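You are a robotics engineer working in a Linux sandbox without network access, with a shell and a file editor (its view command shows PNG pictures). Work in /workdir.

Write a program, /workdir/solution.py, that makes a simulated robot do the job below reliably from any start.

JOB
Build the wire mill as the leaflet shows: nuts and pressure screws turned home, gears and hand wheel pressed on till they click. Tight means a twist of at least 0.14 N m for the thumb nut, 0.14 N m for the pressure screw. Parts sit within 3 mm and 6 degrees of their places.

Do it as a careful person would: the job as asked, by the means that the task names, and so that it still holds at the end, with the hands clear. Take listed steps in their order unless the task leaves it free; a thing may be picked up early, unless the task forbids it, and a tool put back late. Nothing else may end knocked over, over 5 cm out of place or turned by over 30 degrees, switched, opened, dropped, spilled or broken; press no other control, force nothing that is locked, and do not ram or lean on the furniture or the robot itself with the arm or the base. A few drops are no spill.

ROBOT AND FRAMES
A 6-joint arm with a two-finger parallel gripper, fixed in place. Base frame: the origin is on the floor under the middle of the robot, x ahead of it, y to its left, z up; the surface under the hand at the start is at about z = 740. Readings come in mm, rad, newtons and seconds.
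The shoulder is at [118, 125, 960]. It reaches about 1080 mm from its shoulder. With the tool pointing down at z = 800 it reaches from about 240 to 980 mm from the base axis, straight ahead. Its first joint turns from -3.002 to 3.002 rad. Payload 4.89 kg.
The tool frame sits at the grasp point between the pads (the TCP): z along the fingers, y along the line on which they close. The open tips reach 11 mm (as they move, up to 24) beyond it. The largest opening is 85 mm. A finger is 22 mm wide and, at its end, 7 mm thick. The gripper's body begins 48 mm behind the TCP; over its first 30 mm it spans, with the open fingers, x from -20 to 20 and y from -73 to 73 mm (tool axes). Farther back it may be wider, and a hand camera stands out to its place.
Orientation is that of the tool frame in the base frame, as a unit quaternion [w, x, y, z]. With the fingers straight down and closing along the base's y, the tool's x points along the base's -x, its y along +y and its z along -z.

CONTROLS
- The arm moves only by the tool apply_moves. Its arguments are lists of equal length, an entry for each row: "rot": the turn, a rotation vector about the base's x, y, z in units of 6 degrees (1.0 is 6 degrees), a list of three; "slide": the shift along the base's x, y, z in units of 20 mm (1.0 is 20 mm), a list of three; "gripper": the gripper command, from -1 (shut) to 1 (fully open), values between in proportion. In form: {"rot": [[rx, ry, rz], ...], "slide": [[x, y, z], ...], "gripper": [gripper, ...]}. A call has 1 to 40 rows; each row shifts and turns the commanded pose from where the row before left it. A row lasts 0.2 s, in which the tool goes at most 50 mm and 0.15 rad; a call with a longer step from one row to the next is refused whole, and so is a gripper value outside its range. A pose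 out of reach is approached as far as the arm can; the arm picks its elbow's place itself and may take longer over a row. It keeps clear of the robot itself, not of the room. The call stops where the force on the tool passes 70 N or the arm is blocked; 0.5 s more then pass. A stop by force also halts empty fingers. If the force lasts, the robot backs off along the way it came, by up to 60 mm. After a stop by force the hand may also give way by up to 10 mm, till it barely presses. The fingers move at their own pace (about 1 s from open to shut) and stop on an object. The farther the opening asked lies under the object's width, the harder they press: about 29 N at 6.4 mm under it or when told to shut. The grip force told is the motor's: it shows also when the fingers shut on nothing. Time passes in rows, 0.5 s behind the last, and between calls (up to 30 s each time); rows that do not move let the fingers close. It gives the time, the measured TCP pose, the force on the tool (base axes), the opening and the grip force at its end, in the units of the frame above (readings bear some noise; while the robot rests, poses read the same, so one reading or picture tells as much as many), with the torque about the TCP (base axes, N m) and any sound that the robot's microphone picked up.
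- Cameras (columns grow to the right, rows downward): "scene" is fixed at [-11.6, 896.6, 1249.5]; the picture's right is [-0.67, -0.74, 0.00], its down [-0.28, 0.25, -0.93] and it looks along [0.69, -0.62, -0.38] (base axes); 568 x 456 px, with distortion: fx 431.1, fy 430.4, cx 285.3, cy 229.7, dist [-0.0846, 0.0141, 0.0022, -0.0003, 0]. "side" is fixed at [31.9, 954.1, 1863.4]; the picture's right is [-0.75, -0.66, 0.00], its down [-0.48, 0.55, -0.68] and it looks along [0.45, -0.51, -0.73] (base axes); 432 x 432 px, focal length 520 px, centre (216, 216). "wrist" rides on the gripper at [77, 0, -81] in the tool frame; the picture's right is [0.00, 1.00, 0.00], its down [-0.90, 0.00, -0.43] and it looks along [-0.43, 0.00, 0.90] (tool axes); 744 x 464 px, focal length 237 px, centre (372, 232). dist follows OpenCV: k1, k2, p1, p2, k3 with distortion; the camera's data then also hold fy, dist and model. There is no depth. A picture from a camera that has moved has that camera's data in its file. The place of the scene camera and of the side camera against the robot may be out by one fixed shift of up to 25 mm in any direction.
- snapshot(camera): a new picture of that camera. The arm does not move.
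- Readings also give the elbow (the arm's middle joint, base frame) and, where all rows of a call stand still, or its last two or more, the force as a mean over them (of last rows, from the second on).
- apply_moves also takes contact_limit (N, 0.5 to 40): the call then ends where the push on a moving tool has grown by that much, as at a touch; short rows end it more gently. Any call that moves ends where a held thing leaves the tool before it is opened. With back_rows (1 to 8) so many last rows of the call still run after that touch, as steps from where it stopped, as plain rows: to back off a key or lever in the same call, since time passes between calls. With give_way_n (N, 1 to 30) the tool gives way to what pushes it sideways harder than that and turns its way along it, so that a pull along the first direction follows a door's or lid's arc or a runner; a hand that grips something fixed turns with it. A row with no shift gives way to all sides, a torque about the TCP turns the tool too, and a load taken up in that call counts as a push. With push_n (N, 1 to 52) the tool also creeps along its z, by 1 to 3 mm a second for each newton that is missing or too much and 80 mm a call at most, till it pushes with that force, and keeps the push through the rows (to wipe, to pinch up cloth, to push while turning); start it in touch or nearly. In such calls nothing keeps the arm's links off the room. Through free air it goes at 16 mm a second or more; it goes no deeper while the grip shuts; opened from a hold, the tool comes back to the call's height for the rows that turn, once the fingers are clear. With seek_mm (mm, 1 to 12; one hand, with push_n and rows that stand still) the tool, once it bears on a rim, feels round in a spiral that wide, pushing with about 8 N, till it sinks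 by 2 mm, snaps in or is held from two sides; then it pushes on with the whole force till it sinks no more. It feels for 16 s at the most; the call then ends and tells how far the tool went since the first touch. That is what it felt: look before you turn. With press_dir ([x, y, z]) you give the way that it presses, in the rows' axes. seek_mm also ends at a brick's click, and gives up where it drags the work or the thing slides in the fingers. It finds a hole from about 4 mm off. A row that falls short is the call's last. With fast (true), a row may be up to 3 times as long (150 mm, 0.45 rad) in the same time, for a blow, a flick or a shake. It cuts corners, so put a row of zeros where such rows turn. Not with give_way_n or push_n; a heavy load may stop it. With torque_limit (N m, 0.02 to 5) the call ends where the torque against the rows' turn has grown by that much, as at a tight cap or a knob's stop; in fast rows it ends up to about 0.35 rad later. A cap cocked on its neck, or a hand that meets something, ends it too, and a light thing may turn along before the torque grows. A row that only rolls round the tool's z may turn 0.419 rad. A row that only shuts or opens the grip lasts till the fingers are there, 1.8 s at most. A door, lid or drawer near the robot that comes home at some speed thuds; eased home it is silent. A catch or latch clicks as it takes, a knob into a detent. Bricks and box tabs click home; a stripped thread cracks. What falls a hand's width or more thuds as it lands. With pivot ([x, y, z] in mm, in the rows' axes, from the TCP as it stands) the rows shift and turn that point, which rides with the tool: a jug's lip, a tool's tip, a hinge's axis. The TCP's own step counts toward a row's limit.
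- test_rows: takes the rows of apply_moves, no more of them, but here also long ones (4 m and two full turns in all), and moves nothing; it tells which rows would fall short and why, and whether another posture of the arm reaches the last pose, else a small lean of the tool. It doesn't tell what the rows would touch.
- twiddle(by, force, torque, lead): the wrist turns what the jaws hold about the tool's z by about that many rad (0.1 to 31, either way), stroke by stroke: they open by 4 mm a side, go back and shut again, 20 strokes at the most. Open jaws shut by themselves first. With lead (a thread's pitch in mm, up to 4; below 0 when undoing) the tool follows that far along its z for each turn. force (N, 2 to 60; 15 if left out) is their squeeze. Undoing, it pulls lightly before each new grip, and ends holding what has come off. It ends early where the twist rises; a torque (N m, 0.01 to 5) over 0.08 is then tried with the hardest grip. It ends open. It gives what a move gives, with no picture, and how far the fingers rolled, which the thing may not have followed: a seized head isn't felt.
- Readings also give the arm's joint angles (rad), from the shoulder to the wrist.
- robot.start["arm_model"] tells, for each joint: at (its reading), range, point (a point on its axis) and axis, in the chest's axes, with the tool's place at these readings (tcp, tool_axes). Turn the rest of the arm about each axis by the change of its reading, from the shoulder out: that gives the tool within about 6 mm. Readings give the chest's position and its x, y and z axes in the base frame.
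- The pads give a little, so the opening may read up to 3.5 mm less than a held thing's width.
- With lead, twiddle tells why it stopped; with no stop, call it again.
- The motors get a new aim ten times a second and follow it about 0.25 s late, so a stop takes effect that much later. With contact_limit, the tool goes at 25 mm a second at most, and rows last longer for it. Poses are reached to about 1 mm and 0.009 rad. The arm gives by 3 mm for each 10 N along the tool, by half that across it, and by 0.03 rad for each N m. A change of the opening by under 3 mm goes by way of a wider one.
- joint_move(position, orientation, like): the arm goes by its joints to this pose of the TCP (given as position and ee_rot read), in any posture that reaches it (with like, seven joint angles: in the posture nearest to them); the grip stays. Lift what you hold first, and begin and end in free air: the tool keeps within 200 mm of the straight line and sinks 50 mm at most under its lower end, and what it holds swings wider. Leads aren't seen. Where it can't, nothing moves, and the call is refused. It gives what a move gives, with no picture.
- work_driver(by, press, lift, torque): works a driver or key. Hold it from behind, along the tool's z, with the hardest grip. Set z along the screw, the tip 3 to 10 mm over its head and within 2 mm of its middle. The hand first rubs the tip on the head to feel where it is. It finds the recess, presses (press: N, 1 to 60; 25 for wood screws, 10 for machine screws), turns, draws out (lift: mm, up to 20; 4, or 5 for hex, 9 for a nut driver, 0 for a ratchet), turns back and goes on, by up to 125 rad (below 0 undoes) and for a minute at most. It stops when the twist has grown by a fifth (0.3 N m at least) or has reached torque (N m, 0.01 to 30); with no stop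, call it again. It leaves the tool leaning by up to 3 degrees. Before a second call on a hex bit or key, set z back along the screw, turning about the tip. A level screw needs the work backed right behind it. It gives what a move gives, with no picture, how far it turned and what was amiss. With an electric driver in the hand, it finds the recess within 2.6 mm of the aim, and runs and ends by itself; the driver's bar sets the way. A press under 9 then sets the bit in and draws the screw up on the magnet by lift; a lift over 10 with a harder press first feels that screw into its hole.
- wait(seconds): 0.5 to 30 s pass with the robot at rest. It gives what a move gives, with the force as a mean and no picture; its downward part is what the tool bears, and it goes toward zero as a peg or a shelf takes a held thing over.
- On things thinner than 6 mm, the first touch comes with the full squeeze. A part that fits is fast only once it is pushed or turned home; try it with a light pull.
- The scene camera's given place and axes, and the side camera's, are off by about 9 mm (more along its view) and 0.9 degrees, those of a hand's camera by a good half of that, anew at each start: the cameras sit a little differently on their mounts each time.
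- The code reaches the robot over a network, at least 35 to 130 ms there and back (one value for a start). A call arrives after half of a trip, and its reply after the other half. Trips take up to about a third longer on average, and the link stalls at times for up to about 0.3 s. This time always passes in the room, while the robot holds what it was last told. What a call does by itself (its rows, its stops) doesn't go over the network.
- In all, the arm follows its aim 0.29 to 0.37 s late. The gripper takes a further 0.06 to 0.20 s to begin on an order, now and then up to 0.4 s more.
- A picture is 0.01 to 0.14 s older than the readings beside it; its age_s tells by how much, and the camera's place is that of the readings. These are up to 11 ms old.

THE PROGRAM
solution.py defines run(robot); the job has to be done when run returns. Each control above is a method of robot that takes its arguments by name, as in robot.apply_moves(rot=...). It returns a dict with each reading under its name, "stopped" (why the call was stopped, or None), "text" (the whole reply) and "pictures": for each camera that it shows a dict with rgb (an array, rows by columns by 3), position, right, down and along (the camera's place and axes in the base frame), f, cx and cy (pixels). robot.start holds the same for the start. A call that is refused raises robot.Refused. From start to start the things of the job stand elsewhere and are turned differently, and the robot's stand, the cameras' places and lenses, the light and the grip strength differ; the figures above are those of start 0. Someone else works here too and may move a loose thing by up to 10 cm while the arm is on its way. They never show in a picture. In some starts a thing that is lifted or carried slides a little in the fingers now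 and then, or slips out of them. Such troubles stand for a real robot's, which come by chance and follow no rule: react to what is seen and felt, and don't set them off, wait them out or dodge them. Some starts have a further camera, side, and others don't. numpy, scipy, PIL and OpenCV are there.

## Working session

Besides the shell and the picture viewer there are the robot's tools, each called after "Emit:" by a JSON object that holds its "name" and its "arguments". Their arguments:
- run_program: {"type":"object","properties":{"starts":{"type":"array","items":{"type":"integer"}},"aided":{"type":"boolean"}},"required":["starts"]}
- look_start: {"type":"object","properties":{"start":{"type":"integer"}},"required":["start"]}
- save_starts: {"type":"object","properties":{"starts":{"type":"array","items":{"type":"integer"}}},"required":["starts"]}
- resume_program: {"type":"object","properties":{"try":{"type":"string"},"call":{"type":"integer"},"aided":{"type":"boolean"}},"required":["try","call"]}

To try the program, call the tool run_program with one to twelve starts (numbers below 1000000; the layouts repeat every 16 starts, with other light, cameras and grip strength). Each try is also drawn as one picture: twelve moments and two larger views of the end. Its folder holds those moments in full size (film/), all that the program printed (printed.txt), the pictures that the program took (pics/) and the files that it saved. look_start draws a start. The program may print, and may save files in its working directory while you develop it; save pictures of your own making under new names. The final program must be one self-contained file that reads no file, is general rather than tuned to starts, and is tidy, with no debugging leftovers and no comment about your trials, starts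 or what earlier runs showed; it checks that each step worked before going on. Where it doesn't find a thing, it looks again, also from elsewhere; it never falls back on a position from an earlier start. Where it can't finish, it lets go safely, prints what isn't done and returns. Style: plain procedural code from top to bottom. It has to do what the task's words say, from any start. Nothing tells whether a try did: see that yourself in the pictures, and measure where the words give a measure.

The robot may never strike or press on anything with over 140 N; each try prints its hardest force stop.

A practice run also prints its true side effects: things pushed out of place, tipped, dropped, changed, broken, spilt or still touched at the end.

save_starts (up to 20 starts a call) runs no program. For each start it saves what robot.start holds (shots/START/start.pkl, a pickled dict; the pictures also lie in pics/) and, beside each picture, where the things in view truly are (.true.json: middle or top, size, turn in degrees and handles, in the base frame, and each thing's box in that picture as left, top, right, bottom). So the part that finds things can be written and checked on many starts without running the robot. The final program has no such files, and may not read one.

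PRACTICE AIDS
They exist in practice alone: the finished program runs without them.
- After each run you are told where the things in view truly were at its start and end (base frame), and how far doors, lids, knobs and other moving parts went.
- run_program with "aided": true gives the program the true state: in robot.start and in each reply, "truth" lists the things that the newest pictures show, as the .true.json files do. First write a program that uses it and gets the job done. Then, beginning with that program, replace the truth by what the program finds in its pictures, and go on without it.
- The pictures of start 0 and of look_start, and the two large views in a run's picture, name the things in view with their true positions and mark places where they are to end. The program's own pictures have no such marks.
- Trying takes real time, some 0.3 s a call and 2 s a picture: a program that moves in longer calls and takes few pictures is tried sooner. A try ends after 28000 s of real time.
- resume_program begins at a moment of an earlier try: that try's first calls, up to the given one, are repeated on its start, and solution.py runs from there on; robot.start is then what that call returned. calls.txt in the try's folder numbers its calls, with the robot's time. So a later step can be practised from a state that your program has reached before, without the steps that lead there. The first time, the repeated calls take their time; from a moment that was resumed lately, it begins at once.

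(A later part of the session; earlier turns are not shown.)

```bash
cd /workdir && cat src/f_survey.py src/g_plan.py src/h_steps.py
```

```text
# ---------------------------------------------------------------- what stands out from the mat and the table

COLOURS = ["gold", "red", "blue", "grey"]
HOLDERS = [(55, -290, 18, 70, 28), (-50, -330, 4, 4, 12), (-150, -285, 21, 14, 8.4), (-150, -345, 21, 14, 8.4),
           (-63, -221, 33, 11, 12), *[(x, y, 22, 5, 12) for x in (-145, -75) for y in (251, 299)]]


def ramp(value, zero, one):
    return np.clip((value - zero) / (one - zero), 0, 1)


def within(points, bounds, margin=0.0):
    return ((points[..., :2] > bounds[0, :2] - margin) & (points[..., :2] < bounds[1, :2] + margin)).all(-1)


def cover(view, solids):
    """The pixels that convex solids cover, in the view at half size."""
    mask = np.zeros(view.size[::-1] // 2, np.uint8)
    for solid in solids:
        uv, depth = project(view, solid)
        if depth.max() > 20:
            cv2.fillConvexPoly(mask, cv2.convexHull(np.clip(uv / 2, -9000, 9000).astype(np.int32)), 1)
    return cv2.dilate(mask, np.ones((3, 3), np.uint8)) > 0


def solids_of(thing):
    return [apply(thing.pose, solid) for solid in thing.shape.solids + thing.shape.outer]


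def study(view):
    """Work out where a view shows bare mat or table, and how much of each colour stands out from them."""
    C, small = camera(view), cv2.resize(view.rgb, None, fx=0.5, fy=0.5, interpolation=cv2.INTER_AREA)
    v, u = np.indices(small.shape[:2]) * 2 + 0.5 - view.centre[::-1, None, None]
    rays = np.dstack([u, v, np.full(u.shape, view.f)]) @ C[:3, :3].T
    top, low = [C[:3, 3] + rays * ((z - C[2, 3]) / np.minimum(rays[..., 2:], -1e-3)) for z in (0, TABLE)]
    view.clear = ~cover(view, [apply(inv(S.mill) @ view.tool, c) for c in view.fingers])
    free = view.clear & ~cover(view, [c for thing in S.things if thing.fixed for c in solids_of(thing)])
    mat = free & within(top, BOARD, -5)
    table = free & within(low, BENCH) & ~within(top, BOARD, 2) & ~within(low, BOARD, 3)
    r, g, b = np.log(small.astype(np.float32) + 6).transpose(2, 0, 1)
    tint, odd = np.dstack([g, g - b, r - g]), np.zeros(g.shape, np.float32)
    if mat.sum() > 2000:
        S.grey = np.median(tint[mat], axis=0)
    for region in [region for region in (mat, table) if region.sum() > 200]:
        usual = np.median(tint[region], axis=0)
        plain = (region & (abs(tint - usual) < (0.45, 0.16, 0.1)).all(2))[..., None]
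        sums = cv2.resize(np.float32(np.dstack([tint - usual, g * 0 + 1]) * plain), None, fx=0.25, fy=0.25,
                          interpolation=cv2.INTER_AREA)
        sums = cv2.resize(cv2.GaussianBlur(sums, (0, 0), 3), g.shape[::-1])
        d = tint - usual - sums[..., :3] / (sums[..., 3:] + 0.02)
        d /= np.dstack([np.where(d[..., 0] < 0, 0.5, 0.25), g * 0 + 0.2, g * 0 + 0.13])
        odd += region * ramp(np.linalg.norm(d, axis=2), 0.5, 1.2)
    light, yellow, reddish = (tint - S.grey).transpose(2, 0, 1)
    red = ramp(reddish - 0.2 * yellow, 0.35, 0.55)
    blue = ramp(-reddish - 0.3 * yellow, 0.15, 0.35)
    gold = ramp(yellow + 0.15 * light, 0.2, 0.45) * (1 - red)
    view.bare, view.pale = mat | table, np.uint8(255 * ramp(yellow, 0.25, 0.12) * ramp(light, -0.1, 0.2))
    view.stuff = np.uint8(255 * odd[..., None] * np.dstack([gold, red, blue, np.maximum(0, 1 - gold - red - blue)]))


def pixels_of(view, points):
    """Flat indices of points in the view at half size, and which of them lie in it."""
    uv, depth = project(view, points)
    inside = (depth > 30) & (uv > 0).all(-1) & (uv < view.size - 1).all(-1)
    return ((uv / 2 + 0.25).astype(np.int32) * inside[..., None]) @ (1, view.size[0] // 2), inside


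def find_leaflet(views):
    """The place of the leaflet, from where pale paper borders on the table."""
    top = turn(Y, -60) @ X
    edge = [(0 * X + y * Y, top) for y in range(-200, 201, 20)]
    edge += [(along * top + 212 * side * Y, -side * Y) for along in range(10, 120, 15) for side in (1, -1)]
    probes = np.array([[p + 3 * inward, p - 5 * inward] for p, inward in edge])
    best = pose((175, 0, TABLE))
    for step, reach in ((4, 60), (1, 4)):
        poses = [pose(best[:3, 3] + (x, 2 * y, 0), turn(Z, a) @ best[:3, :3]) for x, y, _ in grid(reach, step)
                 for a in np.arange(-reach, reach + 1, 1.5 * step) / 3 if abs(y) < 36]
        points, score = np.array([apply(T, probes) for T in poses], np.float32), 0
        for view in views:
            index, inside = pixels_of(view, points)
            pale = view.pale.take(index).astype(np.int16)
            score = score + ((pale[..., 0] - pale[..., 1]) * (inside & view.clear.take(index)).all(-1)).sum(1)
        best = poses[score.argmax()]
    return best


def votes(views, points):
    """For each point, how much of each colour that no known thing accounts for shows there in the views."""
    total, weights = np.zeros((len(points), 4), np.float32), np.full(len(points), 0.5, np.float32)
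    for view in views:
        known = cover(view, [c for t in S.things if t.pose is not None and not t.fixed for c in solids_of(t)])
        index, inside = pixels_of(view, points)
        near = np.minimum(1, (260 / np.linalg.norm(points - camera(view)[:3, 3], axis=1)) ** 2)
        weight = near * inside * (view.bare & ~known).take(index)
        total += weight[:, None] * view.stuff.reshape(-1, 4)[index] / 255
        weights += weight
    return total / weights[:, None]


def add_thing(name, s, T, fixed=False):
    S.things.append(Bag(name=name, shape=s, pose=T, fixed=fixed, built=s is FRAME))
    return S.things[-1]


def missing():
    return [thing for thing in S.things if thing.pose is None]


def loose():
    return [thing for thing in S.things if thing.pose is not None and not thing.fixed and not thing.built]


def brightness(T, views):
    """How light the views are at the middle of a pose, against the mat."""
    spots = [(view.rgb, *project(view, T[:3, 3])[0].astype(int)) for view in views]
    return np.log(np.mean([rgb[v - 4:v + 5, u - 4:u + 5].mean() for rgb, u, v in spots]) + 6) - S.grey[0]


def find_parts(views, centre=np.zeros(3), reach=700, anyhow=False):
    """Give a pose to those of the missing parts that the views show within reach of a centre."""
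    xs, ys = np.arange(-240, 260, 4.0), np.arange(-560, 520, 4.0)
    floor = np.stack(np.broadcast_arrays(xs[:, None], ys, 0), axis=-1)
    floor[..., 2] = ground(floor)
    points = floor + np.multiply.outer((8, 20, 40), Z)[:, None, None]
    before = apply(inv(S.leaflet.pose), floor)
    allowed = (np.linalg.norm(floor - centre * (1, 1, 0), axis=2) < reach) & ~((before[..., 0] > -6)
                                                                             & (abs(before[..., 1]) < 270))
    tally, stale, strays = np.zeros((*points.shape[:3], 4), np.float32), allowed, 0
    while missing() and strays < 8:
        tally[:, stale] = votes(views, points[:, stale].reshape(-1, 3)).reshape(3, -1, 4)
        wanted = [any(thing.shape.colour == colour for thing in missing()) for colour in COLOURS]
        smooth = np.array([cv2.GaussianBlur(level, (0, 0), 1.3) for level in tally]) * wanted * allowed[..., None]
        level, i, j, colour = np.unravel_index(smooth.argmax(), smooth.shape)
        if smooth.max() < 0.25:
            return
        results = []
        for thing in {t.name: t for t in missing() if t.shape.colour == COLOURS[colour]}.values():
            p, s = points[level, i, j], thing.shape
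            for _ in range(4):
                weight = tally[..., colour] ** 4 * (np.linalg.norm(points - p, axis=-1) < s.radius + 2)
                p = np.tensordot(weight, points, 3) / weight.sum()
            chosen = best_views(views, p, 4)
            if chosen:
                score, share, T = identify(s, p, chosen, anyhow)
                shade = {"white gear": 1, "black gear": -1}.get(thing.name, 0) * brightness(T, chosen)
                results.append((score + shade, share, T, thing))
        _, share, T, thing = max(results, key=lambda result: result[0], default=(0, 0, None, None))
        gone = np.linalg.norm(floor - floor[i, j], axis=2)
        note('find', thing and thing.name, share, smooth.max(), T)
        if thing and share > thing.shape.enough:
            thing.pose = levelled(thing.shape, T)
        else:
            allowed, strays = allowed & (gone > 22), strays + 1
        stale = allowed & (gone < 130)


# ---------------------------------------------------------------- keeping clear of things

MAP = np.array([(-450, -800), (550, 800)])
FLOOR = np.float32(ground(np.stack(np.mgrid[slice(*MAP[:, 0]), slice(*MAP[:, 1])], axis=-1)))


def footprint(thing):
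    """The cells that a thing covers on the map of the bench, and how high it stands in each."""
    if getattr(thing, "mapped", None) is not thing.pose:
        hull = apply(thing.pose, thing.shape.hull)[:, :2]
        low, high = np.clip([hull.min(0) - 1, hull.max(0) + 2], *MAP).astype(int)
        xy = np.stack(np.mgrid[low[0]:high[0], low[1]:high[1]], axis=-1, dtype=np.float32)
        tops = np.full(xy.shape[:2], TABLE, np.float32)
        for planes in np.float32(carried(thing.shape.bulk, thing.pose)):
            up = np.where(abs(planes[:, 2]) < 1e-4, 1e-4, planes[:, 2])
            z = (0.2 - xy @ planes[:, :2].T - planes[:, 3]) / up
            top = z[..., up > 0].min(-1)
            tops = np.where(top > z[..., up < 0].max(-1), np.maximum(tops, top), tops)
        thing.mapped, thing.cells = thing.pose, (tuple(map(slice, low - MAP[0], high - MAP[0])), tops)
    return thing.cells


def relief(margin, but=()):
    """A height map of the bench with a cell for each mm, where all things are wider by a margin."""
    heights = FLOOR.copy()
    for thing in S.things:
        if thing.pose is not None and all(thing is not other for other in but):
            cells, tops = footprint(thing)
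            heights[cells] = np.maximum(heights[cells], tops)
    form = cv2.MORPH_ELLIPSE if margin < 6 else cv2.MORPH_RECT
    return cv2.dilate(heights, cv2.getStructuringElement(form, (2 * margin + 1,) * 2))


def height_over(heights, points):
    cells = np.clip(points[..., :2] + np.float32(0.5 - MAP[0]), 0, np.float32(heights.shape) - 1).astype(np.int32)
    return points[..., 2] - heights[cells[..., 0], cells[..., 1]]


def headroom(heights, poses, points):
    """How far points that ride with each of the poses stay above a height map."""
    poses = np.float32(poses)
    return height_over(heights, np.float32(points) @ poses[:, :3, :3].mT + poses[:, None, :3, 3]).min(1)


@cache
def hand_points(gap, closed):
    """Points on the hand's surface, close together on the fingertips."""
    points = []
    for low, high in hand_boxes(gap, closed):
        step, more = (3.3, 0) if high[2] > 0 else (8, 1.5) if high[2] > -47 else (12, 3)
        axes = [np.linspace(a - more, b + more, int((b - a) / step) + 2) for a, b in zip(low, high)]
        cloud = np.array(list(product(*axes)))
        points.append(cloud[((cloud == cloud[0]) | (cloud == cloud[-1])).any(1)])
    return np.float32(np.vstack(points))


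def arm_room(heights, poses):
    """How far the wrist and the forearm stay above a height map at each of the tool poses."""
    chain = [apply(inv(S.mill), link + S.arm.base) for link in joints(np.array(poses)).chain]
    centres = np.array([a + u * (b - a) for a, b in zip(chain, chain[1:]) for u in (0, 0.25, 0.5, 0.75)])
    return height_over(heights, centres[:, :, None] - 60 * SPIRAL[:70:4]).min((0, 2))


def caught(poses, points, gap, closed, margin=0.0):
    """For each tool pose and each point, whether the point is within a margin of the hand."""
    poses = np.float32(poses)
    x, y, z = ((np.float32(points) - poses[:, None, :3, 3]) @ poses[:, :3, :3]).transpose(2, 0, 1).copy()
    y, hit = abs(y), False
    for a, b in np.float32(hand_boxes(gap, closed)[6:] + np.multiply.outer((-margin, margin), (1, 1, 1))):
        hit = hit | (x > a[0]) & (x < b[0]) & (y > a[1]) & (y < b[1]) & (z > a[2]) & (z < b[2])
    return hit


# ---------------------------------------------------------------- choosing a grasp

HOVER = 58  # how far back from a grasp the hand stops to look


def grasps(s):
    """All the ways to hold a shape: tool poses in its frame, how poor each hold is, and its pinch."""
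    poses, costs, pinches = [], [], []
    offsets = np.array(list(product(range(-8, 9, 2), [0], np.arange(-6, 19, 1.5))))
    for (k, way), lean in product(enumerate(s.pinches), np.arange(0, 360, 7.5)):
        R = turn(Y, lean) @ DOWN
        patch = np.insert(way.patch, 1, 0, axis=1) @ R
        tips = patch.mean(0) + offsets
        depth, aside = tips[:, 2:] - patch[:, 2], abs(tips[:, :1] - patch[:, 0])
        held = (depth > 0.5) & (depth < 36) & (aside < 10.5)
        count, bite = held.sum(1) + 1e-9, (depth * held).max(1) + 1e-9
        middle = held @ patch / count[:, None]
        spread = np.sqrt(abs(held @ np.sum(patch ** 2, 1) / count - np.sum(middle ** 2, 1)))
        off = np.linalg.norm((middle - s.mass @ way.frames[0] @ R)[:, ::2], axis=1)
        cost = off / 20 + abs(offsets[:, 0]) / 12 + 2 / (1 + spread) + 8 / bite + 0.5 * (1 - count / len(patch))
        good = (count > 2.5) & (bite > 4)
        G = np.tile(pose(R=R), (good.sum(), 1, 1))
        G[:, :3, 3] = (tips[good] - tip_reach(way.width) * Z) @ R.T
        for frame, flip in product(way.frames, HALF_TURNS[:2]):
            poses.append(np.float32(pose(R=frame) @ G @ pose(R=flip)))
            costs.append(cost[good])
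            pinches += [k] * len(G)
    return np.vstack(poses), np.concatenate(costs), np.array(pinches)


@cache
def hand_corners(gap, closed):
    return np.vstack([corners(*b) for b in hand_boxes(gap, closed)])


def likely_grasps(thing, but):
    """The grasps of a part that are in reach where it lies and pass a rough check for room."""
    s, found = thing.shape, []
    G, cost, pinches = grasps(s)
    T = np.float32(thing.pose) @ G
    index = np.flatnonzero((tilt(T) < 61) & (abs(T[:, 2, 1]) < 0.7))
    index = index[reachable(T[index]) & reachable(T[index] @ pose(-HOVER * Z))]
    cost[index] += ((tilt(T[index]) / 45) ** 2 + 2 * abs(T[index, 2, 1])
                    + abs(joints(T[index]).roll - joints(S.tool).roll) / 12)
    maps = [relief(margin, (thing, *but)) for margin in (4, 1)]
    for k, way in enumerate(s.pinches):
        left, width = index[pinches[index] == k], way.width + 1 + 4.5 * len(s.outer)
        for heights, wider, extra in zip(maps, (15, 7), (0, 0.5)):
            opening = min(85, way.width + wider + 3 * len(s.outer))
            some = left[headroom(heights, T[left], hand_corners(opening, way.width)) > 1.4]
            some = some[~caught(G[some], s.hull[::1 + len(s.hull) // 40], width + 5, width).any(1)]
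            some = some[arm_room(heights, T[some]) > 8] if len(some) else some
            found += [Bag(G=G[i].astype(float), cost=cost[i] + extra, pinch=way, opening=opening, heights=heights)
                      for i in some]
    return found


def is_free(heights, T, grasp):
    """Whether the hand can come to T along its fingers and close there."""
    line = [T @ pose(-back * Z) for back in (0, 10, 22, 38, HOVER)]
    return (headroom(heights, line[:1], hand_points(grasp.opening, grasp.pinch.width))[0] > 1.4
            and headroom(heights, line[1:], hand_points(grasp.opening, grasp.opening)).min() > 1.4
            and arm_room(heights, line[::4]).min() > 8)


def can_take(thing, grasp):
    """Whether a grasp is free of other things and meets the part nowhere but at the pads."""
    if not hasattr(grasp, "free"):
        s, line = thing.shape, [grasp.G @ pose(-back * Z) for back in (-1.5, 15)]
        width = grasp.pinch.width + 1 + 4.5 * len(s.outer)
        grasp.free = (is_free(grasp.heights, thing.pose @ grasp.G, grasp)
                      and not caught(line, s.skin, width + 5, width).any())
    return grasp.free


def seats_of(thing, step):
    """The poses in which a part may end, each with what it costs to choose it."""
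    s = thing.shape
    spins = range(0, 360, 30) if s.round or step.name == "hand wheel" else [0]
    seats = [(step.pose @ pose(R=F @ turn(Z, a)), 3.0 * (a > 0 and not s.round)) for F in s.twins for a in spins]
    return [(seat, cost + apart(seat, thing.pose)[1] / 200) for seat, cost in seats]


def plan_step(thing, step, but=()):
    """A grasp that takes a part straight to its place, with the seat and how far short of it to let go; or None."""
    built, start = [t for t in S.things if t.built], -step.way * (step.entry + step.lead)
    around, seats = relief(4, (thing, *but, *built)), seats_of(thing, step)
    if headroom(around, [shifted(step.pose, u * start) for u in (0, 0.5, 1)], thing.shape.skin).min() < 3:
        return None
    found, options = likely_grasps(thing, but), []
    G, costs = np.reshape([grasp.G for grasp in found], (-1, 4, 4)), np.array([grasp.cost for grasp in found])
    for k, (seat, extra) in enumerate(seats):
        T = seat @ G
        index = np.flatnonzero((tilt(T) < step.lean + 1) & (abs(T[:, 2, 1]) < 0.05) & (T[:, :3, 2] @ step.way > -0.01)
                               & (abs(T[:, :3, 1] @ step.across) < 0.05))
        index = index[reachable(T[index]) & reachable(shifted(T[index], start + 30 * Z))]
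        options += [(costs[i] + (lean / 45) ** 2 + extra + drop / 10, i, k, drop, found[i].pinch.width)
                    for i, lean in zip(index, tilt(T[index])) for drop in np.arange(0, step.drop + 0.1, 2.5)]
    _, index, seat, drop, width = np.reshape(sorted(options), (-1, 5)).T
    T = np.array([seat for seat, _ in seats])[seat.astype(int)] @ G[index.astype(int)]
    T[:, :3, 3] -= np.outer(drop, step.way)
    mill = np.vstack([apply(t.pose, t.shape.skin) + step.way * back for t in built for back in (0, 7, 14)])
    left = np.arange(len(T))
    while len(left):
        k, left = left[0], left[1:]
        grasp, gaps = found[int(index[k])], (min(85, round(width[k] + 7)), width[k])
        hit = mill[caught(T[k:k + 1], mill, *gaps, 1.2)[0]]
        line = [shifted(T[k], u * (start + drop[k] * step.way)) for u in (0, 0.5, 1)]
        if len(hit):
            left = left[(width[left] != width[k]) | ~caught(T[left], hit[::1 + len(hit) // 4], *gaps, 1.2).any(1)]
        elif min(headroom(around, line, hand_points(*gaps)).min() + 5, arm_room(around, line).min()) < 8:
            left = left[(T[left, :3, :3] * T[k, :3, :3]).sum((1, 2)) < 2.999]
        elif not can_take(thing, grasp):
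            left = left[index[left] != index[k]]
        else:
            return Bag(**vars(grasp), seat=seats[int(seat[k])][0], drop=drop[k])
    return None


def free_spots(thing, but):
    """Roomy places on the mat, away from the mill's gear side, the nearest first."""
    room = cv2.distanceTransform(np.uint8(relief(1, (thing, *but)) == 0), cv2.DIST_L2, 3)
    spots, chosen = grid(380, 10)[:, :2], []
    room = room[tuple((spots - MAP[0]).astype(int).T)] - thing.shape.radius
    room[(abs(spots[:, 0]) < 85) & (spots[:, 1] < 0) & (spots[:, 1] > -200)] = 0
    merit = np.minimum(room, 35) - (np.linalg.norm(spots - thing.pose[:2, 3], axis=1) + np.hypot(*spots.T)) / 40
    for i in np.argsort(-merit):
        if room[i] > 8 and len(chosen) < 10 and all(np.linalg.norm(spots[i] - spot) > 35 for spot in chosen):
            chosen.append(spots[i])
    return chosen


def plan_aside(thing, step, but=()):
    """A grasp that sets a part down on free mat, as near to its final attitude as can be; or None."""
    s, found, spots = thing.shape, likely_grasps(thing, but), free_spots(thing, but)
    if not found or not spots:
        return None
    G, costs = np.array([grasp.G for grasp in found]), np.array([grasp.cost for grasp in found])
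    low = np.array([apply(grasp.G, hand_corners(grasp.opening, grasp.pinch.width)) for grasp in found], np.float32)
    heights, wanted, options = relief(4, (thing, *but)), [seat[2, :3] for seat, _ in seats_of(thing, step)], []
    for up in s.rests[abs(s.rests).max(1) > 0.93]:
        R, left = swing(up, Z), min(angle(up, other) for other in wanted)
        T = pose(R=R) @ G
        drop = np.maximum(0, 1.5 + lowest(s, R) - (low @ up).min(1))
        index = np.flatnonzero((tilt(T) < 61) & (abs(T[:, 2, 1]) < 0.2) & (drop < 4.5))
        effort = costs + (tilt(T) / 45) ** 2 + left / 8 + drop / 4
        options += [(effort[i], i, R, drop[i]) for i in index]
    for _, i, R, drop in sorted(options, key=lambda option: option[0])[:3000]:
        if can_take(thing, found[i]):
            seats = np.array([standing(s, turn(Z, yaw) @ R, xy, drop) for xy in spots for yaw in range(0, 360, 30)])
            T, start = seats @ G[i], thing.pose @ G[i]
            effort = (np.arange(len(T)) // 12 / 4 + abs(joints(T).roll - joints(start).roll) / 2
                      + np.linalg.norm(T[:, :3, 2] - start[:3, 2], axis=1))
            index = np.flatnonzero(reachable(T) & reachable(T @ pose(-HOVER * Z)))
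            for k in index[effort[index].argsort()]:
                if is_free(heights, T[k], found[i]):
                    return Bag(**vars(found[i]), seat=shifted(seats[k], -drop * Z), drop=drop)
    return None


# ---------------------------------------------------------------- the leaflet's steps

def make_step(name, place, entry, lead, lean, way=-Z, across=0 * X, drop=0, R=np.eye(3), fasten=None):
    """A part goes along way to its place. It meets the mill at entry mm from there and starts lead mm before that.
    The hand may lean so far, must not close along across, and may let go by drop mm early."""
    return Bag(name=name, pose=pose(place, R), entry=entry, lead=lead, lean=lean, way=way, across=across, drop=drop,
               fasten=fasten)


LEVEL, SQUARE = turn(X, 90), turn(Z, 90)
CRADLED = {"grooved roll": (-145, 275, 19.6), "plain roll": (-75, 275, 19.6), "black gear": (-150, -285, 15.6),
           "white gear": (-150, -345, 15.6), "hand wheel": (-63.4, -221, 36)}
STEPS = [*[make_step("bearing", (0, y, 42), 76.8, 30, 8, across=X, drop=3, R=SQUARE) for y in (42, -42)],
         make_step("grooved roll", (0, 0, 51), 16, 90, 8, R=LEVEL),
         *[make_step("red block", (0, y, 67), 59.7, 30, 15, across=X, drop=5, R=SQUARE) for y in (42, -42)],
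         make_step("plain roll", (0, 0, 84), 16, 56, 8, R=LEVEL),
         *[make_step("black block", (0, y, 95), 26.8, 30, 15, across=X, drop=8, R=SQUARE) for y in (42, -42)],
         make_step("top plate", (0, 0, 121), 25, 12, 30),
         *[make_step("thumb nut", (21 * side, 42 * side, 133.8), 9, 12, 15, fasten="turn") for side in (1, -1)],
         make_step("white gear", (0, -61.5, 84), 14.5, 12, 46, way=Y, drop=5, R=LEVEL, fasten="press"),
         make_step("black gear", (0, -61.5, 51), 18.4, 28, 46, way=Y, drop=10, R=LEVEL, fasten="press"),
         make_step("hand wheel", (0, -79.2, 51), 17, 12, 46, way=Y, drop=5, R=LEVEL, fasten="press"),
         *[make_step("pressure screw", (0, y, 152), 9.2, 12, 0, across=Y, fasten="turn") for y in (42, -42)],
         make_step("pinion", (0, 0, 160.5), 17.5, 12, 15)]
```

```bash
cd /workdir && cat src/i_look.py src/j_work.py devlog.py build.py
```

```text
# ---------------------------------------------------------------- getting about and looking

EYE = np.array([77.0, 0, -81])  # the wrist camera's place on the tool


def check_grip(stopped):
    if S.held and (S.gap < S.grasp.pinch.width - 6 or "left" in (stopped or "")):
        raise Trouble(f"the {S.held.name} slipped out of the fingers")


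def go(*goals, **options):
    """Move through free air."""
    stopped = move(*goals, **options)
    check_grip(stopped)
    if stopped or apart(S.tool, goals[-1])[0] > 12:
        raise Trouble(f"the arm did not get through: {stopped or 'out of reach'}")


def aim(T):
    """Correct what is left of the way to a pose."""
    for _ in range(3):
        off, degrees = apart(S.tool, T)
        if off > 0.7 or degrees > 0.8:
            go(T)


def safe_heights(poses):
    """How high the TCP has to be for hand, arm and load to pass over everything at each of the poses."""
    heights, points = np.maximum(relief(13), 42), hand_points(85, 0 if S.held else 40)
    if S.held:
        points = np.vstack([points, apply(S.hold, S.held.shape.skin)])
    return poses[:, 2, 3] + 12 - np.minimum(headroom(heights, poses, points), arm_room(heights, poses))


def travel(goal, gap=None):
    """Go to a pose, no higher than it takes to pass over everything."""
    S.asked = gap or S.asked
    path = np.array([S.tool] + between(S.tool, goal, 13, 2.5))
    steps = abs(np.subtract.outer(range(len(path)), range(len(path))))
    z = np.maximum(path[:, 2, 3], (safe_heights(path) - 9 * np.maximum(0, steps - 2)).max(1))
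    path[:, 2, 3] = np.minimum(np.maximum.accumulate(z), np.maximum.accumulate(z[::-1])[::-1])
    rise, sink = int(path[0, 2, 3] > S.tool[2, 3] + 2), int(path[-1, 2, 3] > goal[2, 3] + 2)
    go(*[path[0]] * 2 * rise, *path[3:-1:3], *[path[-1]] * 2 * sink, goal, step=48, degrees=8)


def look(target, distance, yaw, lean, off=0.0):
    """A view of a target from the given side, or from as near to that as the arm gets."""
    for more in range(0, 50, 5):
        R = hand(yaw * (1 - more / 60), lean + more)
        T = pose(target - distance * R @ turn(Y, -off) @ Z - R @ EYE, R)
        T[2, 3] = max(T[2, 3], safe_heights(T[None])[0])
        if reachable(T):
            break
    travel(T, 85)
    return snapshot()


def bluest(view):
    """Where on the bench a view shows something blue and as tall as the mill's frame."""
    r, _, b = np.log(cv2.resize(view.rgb, None, fx=0.5, fy=0.5, interpolation=cv2.INTER_AREA) + 8.0).transpose(2, 0, 1)
    blue, spots = ramp(b - r, 0.2, 0.5), grid(800, 10) + (750, 50, 0)
    index, inside = pixels_of(view, spots[:, None] + np.vstack([grid(40, 20, [5]), grid(20, 20, (40, 70, 100))]))
    return spots[(blue.take(index) * inside).sum(1).argmax()]


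def find_mill():
    """Find the mill's frame, roughly at first, and take the measure of it and of the camera. Returns the views."""
    guess = bluest(view_of(S.robot.start["pictures"]["scene"]))
    for x, y in [guess[:2], *product((650, 800), (0, 300, -300, 600))]:
        options = [pose((x - back, y, 300), hand(0, 10)) for back in range(70, 400, 30)]
        go(shifted(S.tool, (300 - S.tool[2, 3]) * Z), next((T for T in options if reachable(T)), options[0]))
        view = snapshot()
        p = bluest(view)
        guesses = search(FRAME, [view], [pose(p, turn(Z, a)) for a in range(-90, 90, 4)], grid(36, 3), 3)
        fitted = [fit(FRAME, T, [view], (6, 4, 3, 2), (10, 10, 6, 1e-3, 1e-3, 6)) for T in guesses]
        share, T = max(((found / (due + 100), T) for T in fitted for due, found in [agreement(FRAME, T, [view])]),
                       key=lambda result: result[0])
        note('mill', guess, p, share, T)
        if share > 0.25:
            break
    else:
        raise Trouble("the mill's frame is not to be seen")
    S.mill = S.mill @ twin(FRAME, T, np.eye(4))
    take(S.reply)
    add_thing("frame", FRAME, np.eye(4), True)
    S.leaflet = add_thing("leaflet", finish(leaflet_shape()), pose((125, 0, TABLE)), True)
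    views = [look(70 * Z, *side) for side in ((260, 0, 10, 5), (200, 0, 40), (200, -80, 30, 3), (200, 80, 30, 3),
                                              (230, 150, 0, 15))]
    S.leaflet.pose, S.things = None, S.things[:1]
    align(views)
    calibrate(views, (4, 3, 2, 1.5))
    take(S.reply)
    return views


def sweep():
    """Views of the whole bench from above."""
    views = []
    for x, y in [(-130, y) for y in (-380, -190, 0, 190, 380)] + [(40, y) for y in (380, 190, 0, -190, -380)]:
        options = [pose((x - 3 * lean, y, 195), hand(0, lean)) for lean in range(0, 45, 5)]
        T = next((T for T in options if reachable(T)), None)
        if T is not None:
            T[2, 3] = max(T[2, 3], safe_heights(T[None])[0])
            travel(T, 85)
            views.append(snapshot())
    return views


def survey(views):
    """Find the leaflet and all the parts."""
    views += sweep()
    calibrate(views, (3, 2, 1.5, 1.5))
    take(S.reply)
    for x, y, *size in HOLDERS:
        add_thing("holder", finish(holder_shape(*size)), pose((x, y, 0)), True)
    for view in views[5:]:
        study(view)
    S.leaflet.pose = find_leaflet(views[5:])
    S.things.append(S.leaflet)
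    for s in STEPS:
        add_thing(s.name, KINDS[s.name], pose(CRADLED[s.name], LEVEL) if s.name in CRADLED else None)
    update(views)


def is_there(thing, views):
    """Whether the views bear out a part's pose, or None if they show too little of it."""
    s, chosen = thing.shape, best_views(views, thing.pose[:3, 3], 3, thing)
    if agreement(s, thing.pose, chosen, thing)[0] < 130:
        return None
    T = fit(s, thing.pose, chosen, (2, 1.5), (1, 1, 0.5, 1, 1, 2), but=thing)
    note('there', thing.name, len(chosen), judge(s, T, chosen, thing)[1], filled(s, T, chosen), mismatch(s, T, thing.pose), agreement(s, thing.pose, chosen, thing)[0])
    return bool(judge(s, T, chosen, thing)[1] > 0.75 * s.enough and mismatch(s, T, thing.pose) < 3)


def update(views, centre=np.zeros(3), reach=700):
    """Forget the parts that are no longer where they were, and find the missing ones."""
    for view in views:
        study(view)
    for thing in loose():
        if apart(thing.pose, pose(centre))[0] < reach - 60 and is_there(thing, views) is False:
            thing.pose = None
    find_parts(views, centre, reach)


def look_around(p):
    """Look at a place from three sides and take stock of the parts round it."""
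    p = np.array([p[0], p[1], 10])
    yaws = (-65, 0, 65) if unwound_yaw(S.tool) < 0 else (65, 0, -65)
    views = [look(p, 215, yaw, 15) for yaw in yaws]
    update(views, p, 230)
    return views


def hunt(name):
    """The loose parts of a name. If none is known, look for them, ever more widely."""
    def known():
        return [thing for thing in loose() if thing.name == name]

    if not known():
        update(sweep())
    for p in product((-120, 70), (-300, -100, 100, 300)):
        if not known():
            find_parts(look_around(p), np.array([*p, 0]), 200, anyhow=True)
    if not known():
        raise Trouble(f"no {name} is to be seen")
    return known()


def confirm(thing):
    """Look whether a part and its neighbours still lie where they did. If not, find them anew."""
    s, view = thing.shape, snapshot()
    study(view)
    T = fit(s, thing.pose, [view], (4, 3, 2, 1.5), (1.5, 1.5, 1e-3, 1e-3, 1e-3, 4), but=thing)
    note('confirm', thing.name, judge(s, T, [view], thing)[1], filled(s, T, [view]), mismatch(s, T, thing.pose), T)
    if judge(s, T, [view], thing)[1] > s.enough and mismatch(s, T, thing.pose) < 3:
        thing.pose = T
        gone = [t for t in loose() if t is not thing and apart(t.pose, T)[0] < 170 and is_there(t, [view]) is False]
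        if not gone or S.doubted is thing:
            return True
        S.doubted = thing
        look_around((gone[0].pose[:3, 3] + T[:3, 3]) / 2)
    else:
        p, thing.pose = thing.pose[:3, 3], None
        look_around(p)
    return False


def look_in_hand():
    """Measure how the held part sits between the fingers."""
    s, view, T = S.held.shape, snapshot(), S.tool @ S.hold
    closing = S.tool[:3, 1]
    along = T[:3, 2] if abs(T[:3, 2] @ closing) < 0.7 else T[:3, 1]
    axes = np.c_[np.cross(closing, along), closing, along]
    spin, pads = S.grasp.pinch.spin, S.tool @ pose(15 * Z)
    still = fit(s, T, [view], (3, 2, 1.5), (0.6, 0.1, 0.6, 0.3, 1.5, spin / 2), axes)
    turned = [pads @ pose(R=turn(Y, a)) @ inv(pads) @ T @ pose(R=turn(Z, b)) for a in range(-24, 25, 4)
              for b in ([0] if s.round or spin < 2 else range(-18, 19, 6))]
    shifts = grid(11, 1)[:, [0, 2, 1]] @ S.tool[:3, :3].T
    slid = [fit(s, U, [view], (4, 3, 2, 1.5), (3, 0.1, 3, 0.3, 6, spin), axes) for U in search(s, [view], turned, shifts, 3)]
    shares = [found / (due + 40) for U in (still, *slid) for due, found in [agreement(s, U, [view])]]
    best = (still, *slid)[np.argmax(np.add(shares, [0.04] + [0] * len(slid)))]
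    note('inhand', S.held.name, np.array(shares), [np.r_[(inv(S.tool) @ U)[:3, 3] - S.hold[:3, 3], np.degrees(rotvec(U[:3, :3] @ T[:3, :3].T) @ S.tool[:3, :3])] for U in (still, *slid)], best)
    S.hold = inv(S.tool) @ best


# ---------------------------------------------------------------- handling the parts

def touch(T, limit, step=5):
    """Move towards a pose until the push grows by a limit. Returns whether it did."""
    stopped = move(T, step=step, contact_limit=limit)
    check_grip(stopped)
    return bool(stopped)


def take_up(thing, grasp):
    """Pick a part up. Returns False if things no longer lie as planned."""
    travel(thing.pose @ grasp.G @ pose(-HOVER * Z), grasp.opening)
    if not confirm(thing):
        return False
    T, width = thing.pose @ grasp.G, grasp.pinch.width
    go(T @ pose(-14 * Z), step=16)
    if touch(T, 5, 3.5):
        if apart(S.tool, T)[0] > 3.5:
            go(T @ pose(-HOVER * Z), step=16)
            p, thing.pose = thing.pose[:3, 3], None
            look_around(p)
            return False
        go(S.tool @ pose(-Z))
    else:
        aim(T)
    closing = S.tool
    grip(0)
    planned, seen = inv(grasp.G), inv(closing) @ thing.pose
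    S.hold = shifted(planned, (seen - planned)[:3, 3] * (1, 0, 1))
    S.held, S.grasp, S.source, thing.pose = thing, grasp, thing.pose, None
    note('gripped', thing.name, width, S.gap, seen[:3, 3] - planned[:3, 3])
    if not width - 4 < S.gap < width + 4:
        let_go(S.tool @ S.hold, 40)
        raise Trouble(f"the fingers missed the {thing.name}")
    go(shifted(S.tool, 24 * Z), step=8)
    return True


def let_go(T, back, opening=None):
    """Open the fingers, take the part to be at T and draw back along them."""
    S.held.pose, S.held = T, None
    grip(opening or S.grasp.opening)
    go(S.tool @ pose(-back * Z), step=14)


def put_down(seat, drop):
    travel(shifted(seat @ inv(S.hold), (drop + 20) * Z))
    look_in_hand()
    T = seat @ inv(S.hold)
    go(shifted(T, (drop + 7) * Z), step=12)
    touch(shifted(T, (drop or -3) * Z), 3, 1.5)
    let_go(seat, 30)


def way_left(step):
    return (step.pose[:3, 3] - (S.tool @ S.hold)[:3, 3]) @ step.way


def insert(step, plan):
    """Bring the held part to its place, feeling for the way in where it bears on a rim."""
    def short_by(mm):
        return shifted(plan.seat @ inv(S.hold), -step.way * mm)

    travel(short_by(step.entry + step.lead))
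    for _ in range(3):
        look_in_hand()
        go(short_by(step.entry + step.lead))
        if step.lead > 20:
            touch(short_by(step.entry + 3), 6)
        else:
            go(short_by(step.entry + 3), step=6)
        aim(short_by(step.entry + 3))
        for _ in range(4):
            touch(short_by(max(plan.drop, min(step.entry - 6, way_left(step) - 6))), 4, 2)
            note('entered', way_left(step), S.force)
            if way_left(step) < step.entry - 3.5:
                touch(shifted(S.tool, step.way * (way_left(step) - plan.drop)), 8)
            note('deep', way_left(step), plan.drop, S.force)
            if way_left(step) < plan.drop + 2:
                return
            check_grip(follow([S.tool] * 3, push_n=8, seek_mm=3, press_dir=(S.mill[:3, :3] @ step.way).tolist()))
            note('sought', way_left(step), S.force)
            if way_left(step) < plan.drop + 2:
                return
            if way_left(step) > step.entry - 3.5:
                break
        go(shifted(S.tool, -step.way * (step.entry + step.lead - way_left(step))), step=8)
    raise Trouble(f"the {step.name} does not go into its place")


def rolled(T, degrees, step=23):
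    """Rows that roll the tool round its own z."""
    n = int(np.ceil(abs(degrees) / step))
    return [T @ pose(R=turn(Z, degrees * (i + 1) / n)) for i in range(n)]


def turn_home(thing, step):
    """Run a nut or a screw down its thread with a light grip, then tighten it."""
    nut, width = step.name == "thumb nut", thing.shape.pinches[0].width
    place = np.r_[step.pose[:2, 3], (123.5 if nut else 138.5) + tip_reach(width)]
    free = unwound_yaw(S.tool) + np.degrees(joints(S.tool).roll)
    middle, half = (free, 140) if nut else (90 if free > 0 else -90, 60)
    half = min(half, 165 - abs(middle - free))
    start = pose(place, hand(middle + half))
    S.asked = width + 9
    go(pose(np.r_[place[:2], S.tool[2, 3]], S.tool[:3, :3]), pose(np.r_[place[:2], max(S.tool[2, 3], place[2] + 25)], start[:3, :3]))
    touch(start, 6)
    for stroke in range(16 if nut else 50):
        aim(start)
        rows = rolled(S.tool, 2 * half)
        stopped = follow([S.tool] + rows, [width - 2.5] * (len(rows) + 1), torque_limit=0.12)
        note('stroke', stroke, S.gap, S.reply["grip_force"], S.force, S.reply["ft_torque"], unwound_yaw(S.tool), stopped)
        rows = rolled(S.tool, unwound_yaw(S.tool) - middle - half)
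        follow([S.tool] + rows, [width + 9] * (len(rows) + 1))
        if stopped:
            aim(start)
            take(S.robot.twiddle(by=1.5, torque=0.25))
            S.asked = width + 9
            note('twiddle', unwound_yaw(S.tool) - middle, S.reply["text"][-330:])
            if "twist" in (S.reply["stopped"] or ""):
                go(shifted(S.tool, 45 * Z), step=14)
                return
            follow(rolled(S.tool, unwound_yaw(S.tool) - middle - half))
    go(shifted(S.tool, 45 * Z), step=14)
    raise Trouble(f"the {step.name} does not get tight")


def press_home(thing, step):
    """Push a gear or the wheel along its shaft with the edges of both fingertips till it clicks."""
    face, gap = (9.6 if step.name == "hand wheel" else 7), 14
    R = turn(X, 12) @ hand(90)
    home = pose(step.pose[:3, 3] - face * Y - R @ (-11, 0, tip_reach(gap)), R)
    start = shifted(home, -(S.short + 6) * Y)
    travel(shifted(start, (0, -8, 40)), gap)
    go(start, step=14)
    aim(start)
    touch(home, 6, 2)
    for _ in range(16):
        follow([shifted(S.tool, Y), shifted(S.tool, Y), shifted(S.tool, Y)])
        note('press', S.tool[1, 3] - home[1, 3], S.force, S.reply["text"][S.reply["text"].find("chest axes") + 70:][:200])
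        if abs(S.force[1]) > 50:
            break
    go(start, step=6)
    go(shifted(start, (0, -8, 40)), step=14)


def is_seated(thing, step):
    s, view = thing.shape, snapshot()
    shifts = np.outer(np.arange(-step.entry, 8.0), step.way)
    guesses = [thing.pose, *search(s, [view], [thing.pose], shifts, 1)]
    fitted = [fit(s, T, [view], (3, 2, 1.5), (1, 1, 1, 1, 1, 2), but=thing) for T in guesses]
    note('seated', step.name, [(found / (due + 40), due, T[:3, 3] - step.pose[:3, 3]) for T in fitted for due, found in [agreement(s, T, [view], thing)]])
    return True


def in_the_way(thing, step, planner):
    """The loose parts that have to go before a planner finds a grasp for a part."""
    def distance(other):
        return min(apart(other.pose, T)[0] for T in (thing.pose, step.pose))

    near = sorted((t for t in loose() if t is not thing and distance(t) < 200),
                  key=lambda other: distance(other) + 999 * (other.name in CRADLED), reverse=True)
    if not near or not planner(thing, step, near):
        return []
    for other in list(near):
        rest = [t for t in near if t is not other]
        if rest and planner(thing, step, rest):
            near = rest
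    return near


def next_move(step):
    """The part to take up next for a step, the plan for it, and whether that brings it to its place."""
    things = hunt(step.name)
    plans = [(plan.cost, i, plan) for i, thing in enumerate(things) for plan in [plan_step(thing, step)] if plan]
    if plans:
        return things[min(plans)[1]], min(plans)[2], True
    first = things[0]
    others = in_the_way(first, step, plan_step) if step.name in CRADLED else []
    for planner in (None, plan_aside):
        for thing in in_the_way(first, step, planner) if planner else others + things:
            plan = plan_aside(thing, next(s for s in STEPS if s.name == thing.name))
            if plan:
                return thing, plan, False
    raise Trouble(f"there is no way to grasp the {step.name}")


def recover():
    """After a mishap, put back what is still held, or look where it has gone."""
    p = S.tool[:3, 3]
    if S.held and S.gap > S.grasp.pinch.width - 4:
        put_down(S.source, 0)
    else:
        S.held = None
        grip(max(S.gap, 30))
        go(S.tool @ pose(-25 * Z), step=14)
        look_around(p)


def carry_out(step):
    """Do one step of the leaflet, over again where something goes amiss."""
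    trouble, mishaps = None, 0
    for _ in range(16):
        try:
            if trouble:
                trouble = recover()
            thing, plan, direct = next_move(step)
            note('plan', thing.name, direct, plan.pinch.width, plan.opening, plan.cost, plan.drop, tilt(thing.pose @ plan.G), tilt(plan.seat @ plan.G), thing.pose)
            if not take_up(thing, plan):
                continue
            if not direct:
                put_down(plan.seat, plan.drop)
                continue
            insert(step, plan)
            S.short, thing.built = way_left(step), True
            let_go(plan.seat, 10 if step.fasten == "turn" else 45, min(85, plan.pinch.width + 7))
            break
        except Trouble as error:
            trouble, mishaps = error, mishaps + 1
            note('TROUBLE', str(error))
            if mishaps > 5:
                raise
    else:
        raise Trouble(f"the {step.name} could not be brought to its place")
    if step.fasten:
        {"turn": turn_home, "press": press_home}[step.fasten](thing, step)
    if step.fasten == "turn":
        thing.pose = shifted(thing.pose, -(6 if step.name == "thumb nut" else 5.4) * Z)
    is_seated(thing, step)


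def run(robot):
    S.robot, S.mill, S.mount = robot, pose(752 * Z), np.eye(4)
    S.things, S.held, S.doubted, S.asked = [], None, None, 85
    measure_arm(robot.start)
    take(robot.start)
    done = 0
    try:
        survey(find_mill())
        for step in STEPS:
            note('STEP', done, step.name)
            carry_out(step)
            done += 1
    except Trouble as error:
        print(f"Stopped: {error}. Not done: {', '.join(step.name for step in STEPS[done:])}.")
    move(shifted(S.tool, 60 * Z))
"""dev only: logging wrapper appended to the built solution"""
import time as _t, pickle as _p, traceback as _tb, os as _os
_log=open('log.txt','w',buffering=1); _D=Bag(n=0,pic=0,t0=_t.time(),time=0,truth=None)
def _f(a):
    if isinstance(a,np.ndarray) and a.shape==(4,4): return f'<{_f(a[:3,3])} z{np.round(a[:3,2],2).tolist()} x{np.round(a[:3,0],2).tolist()}>'.replace(', ',',')
    if isinstance(a,np.ndarray): return str(np.round(a.astype(float),2 if abs(a).max()<1.01 else 1).tolist()).replace(', ',',') if a.size else '[]'
    if isinstance(a,(float,np.floating)): return f'{a:.2f}'
    if isinstance(a,(list,tuple)): return '['+' '.join(map(_f,a))+']'
    return str(a).replace('\n',' | ')
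def note(*a):
    _log.write(f'{_D.time:6.1f} #{_D.n} p{_D.pic} '+' '.join(map(_f,a))+'\n')
    if a[0]=='STEP':
        _log.write(f'   cpu {_t.process_time():.0f} real {_t.time()-_D.t0:.0f}\n')
        _p.dump(dict(mill=S.mill,mount=S.mount,call=_D.n,things=[(t.name,t.pose,t.built) for t in S.things]),open(f'state{a[1]}.pkl','wb'))
    if a[0] in('confirm','inhand','seated') and _D.truth:
        T=a[-1] if a[0]!='seated' else STEPS[0].pose; s=KINDS[a[1]]; c=apply(T,(s.hull.min(0)+s.hull.max(0))/2)
        th=[(apply(inv(S.mill),t['centre']),t) for t in _D.truth if t['name'].split()[-1]==a[1].split()[-1] and (a[1].split()[-1] not in('block','gear','roll') or t['name'].split()[0]==a[1].split()[0])]
        if a[0]=='seated': _log.write('      true '+' '.join(f"{_f(p)} tilt {t['tilt']}" for p,t in th if np.hypot(*p[:2])<110)+'\n')
        elif th: p,t=min(th,key=lambda e:np.linalg.norm(e[0]-c)); _log.write(f"      err {_f(c-p)} tilt {t['tilt']}\n")
class _Robot:
    def __init__(s,r): s.r=r; s.start=r.start; s.Refused=r.Refused; s.calls=open('replies.txt','w',buffering=1)
    def __getattr__(s,name):
        def call(**k):
            r=getattr(s.r,name)(**k); _D.n+=1; _D.time=r.get('time_s',_D.time)
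            if 'truth' in r: _D.truth=r['truth']['things'] if isinstance(r['truth'],dict) else r['truth']
            if name=='snapshot':
                _D.pic+=1; _p.dump(dict(mill=S.mill,mount=S.mount,tool=S.tool,gap=S.gap,held=S.held and S.held.name,hold=getattr(S,'hold',None),truth=_D.truth,things=[(t.name,t.pose,t.built) for t in S.things]),open(f'st/p{_D.pic}.pkl','wb'))
            else:
                x=[l for l in r['text'].split('\n') if l.split(':')[0] not in('time_s','position','ee_rot','contact_force','ft_torque','finger_gap','grip_force','joint angles','elbow','chest position','chest axes')]
                s.calls.write(f"#{_D.n} {_D.time:.1f} {name} {len(k.get('rot',[]))} { {a:(np.round(b,2).tolist()) for a,b in k.items() if a not in('rot','slide','gripper')} or ''} p{_f(apply(inv(S.mill),r['position']))} F{_f(S.mill[:3,:3].T@r['contact_force'])} T{_f(S.mill[:3,:3].T@r['ft_torque'])} gap {r['finger_gap']} {r['grip_force']} {' | '.join(x)[:330]}\n")
            return r
        return call
_run=run
def run(robot):
    _os.makedirs('st',exist_ok=True)
    try: _run(_Robot(robot))
    except Exception: _log.write(_tb.format_exc()); print(_tb.format_exc()[-300:])
    note('END',f'cpu {_t.process_time():.0f} real {_t.time()-_D.t0:.0f}')
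"""python build.py [dev]: join src/*.py into solution.py"""
import glob,sys,re
t=''.join(open(f).read() for f in sorted(glob.glob('/workdir/src/*.py')))
if 'dev' in sys.argv: t="import os; os.environ['OPENBLAS_NUM_THREADS']='1'\n"+t+'\ncv2.setNumThreads(1)\n'+open('/workdir/devlog.py').read()+''.join(open(f).read() for f in sys.argv[2:])
else: t=re.sub(r'(?m)^ *note\(.*\n','',t)
open('/workdir/solution.py','w').write(t); compile(t,'s','exec'); print(len(t.split('\n')),'lines')
```

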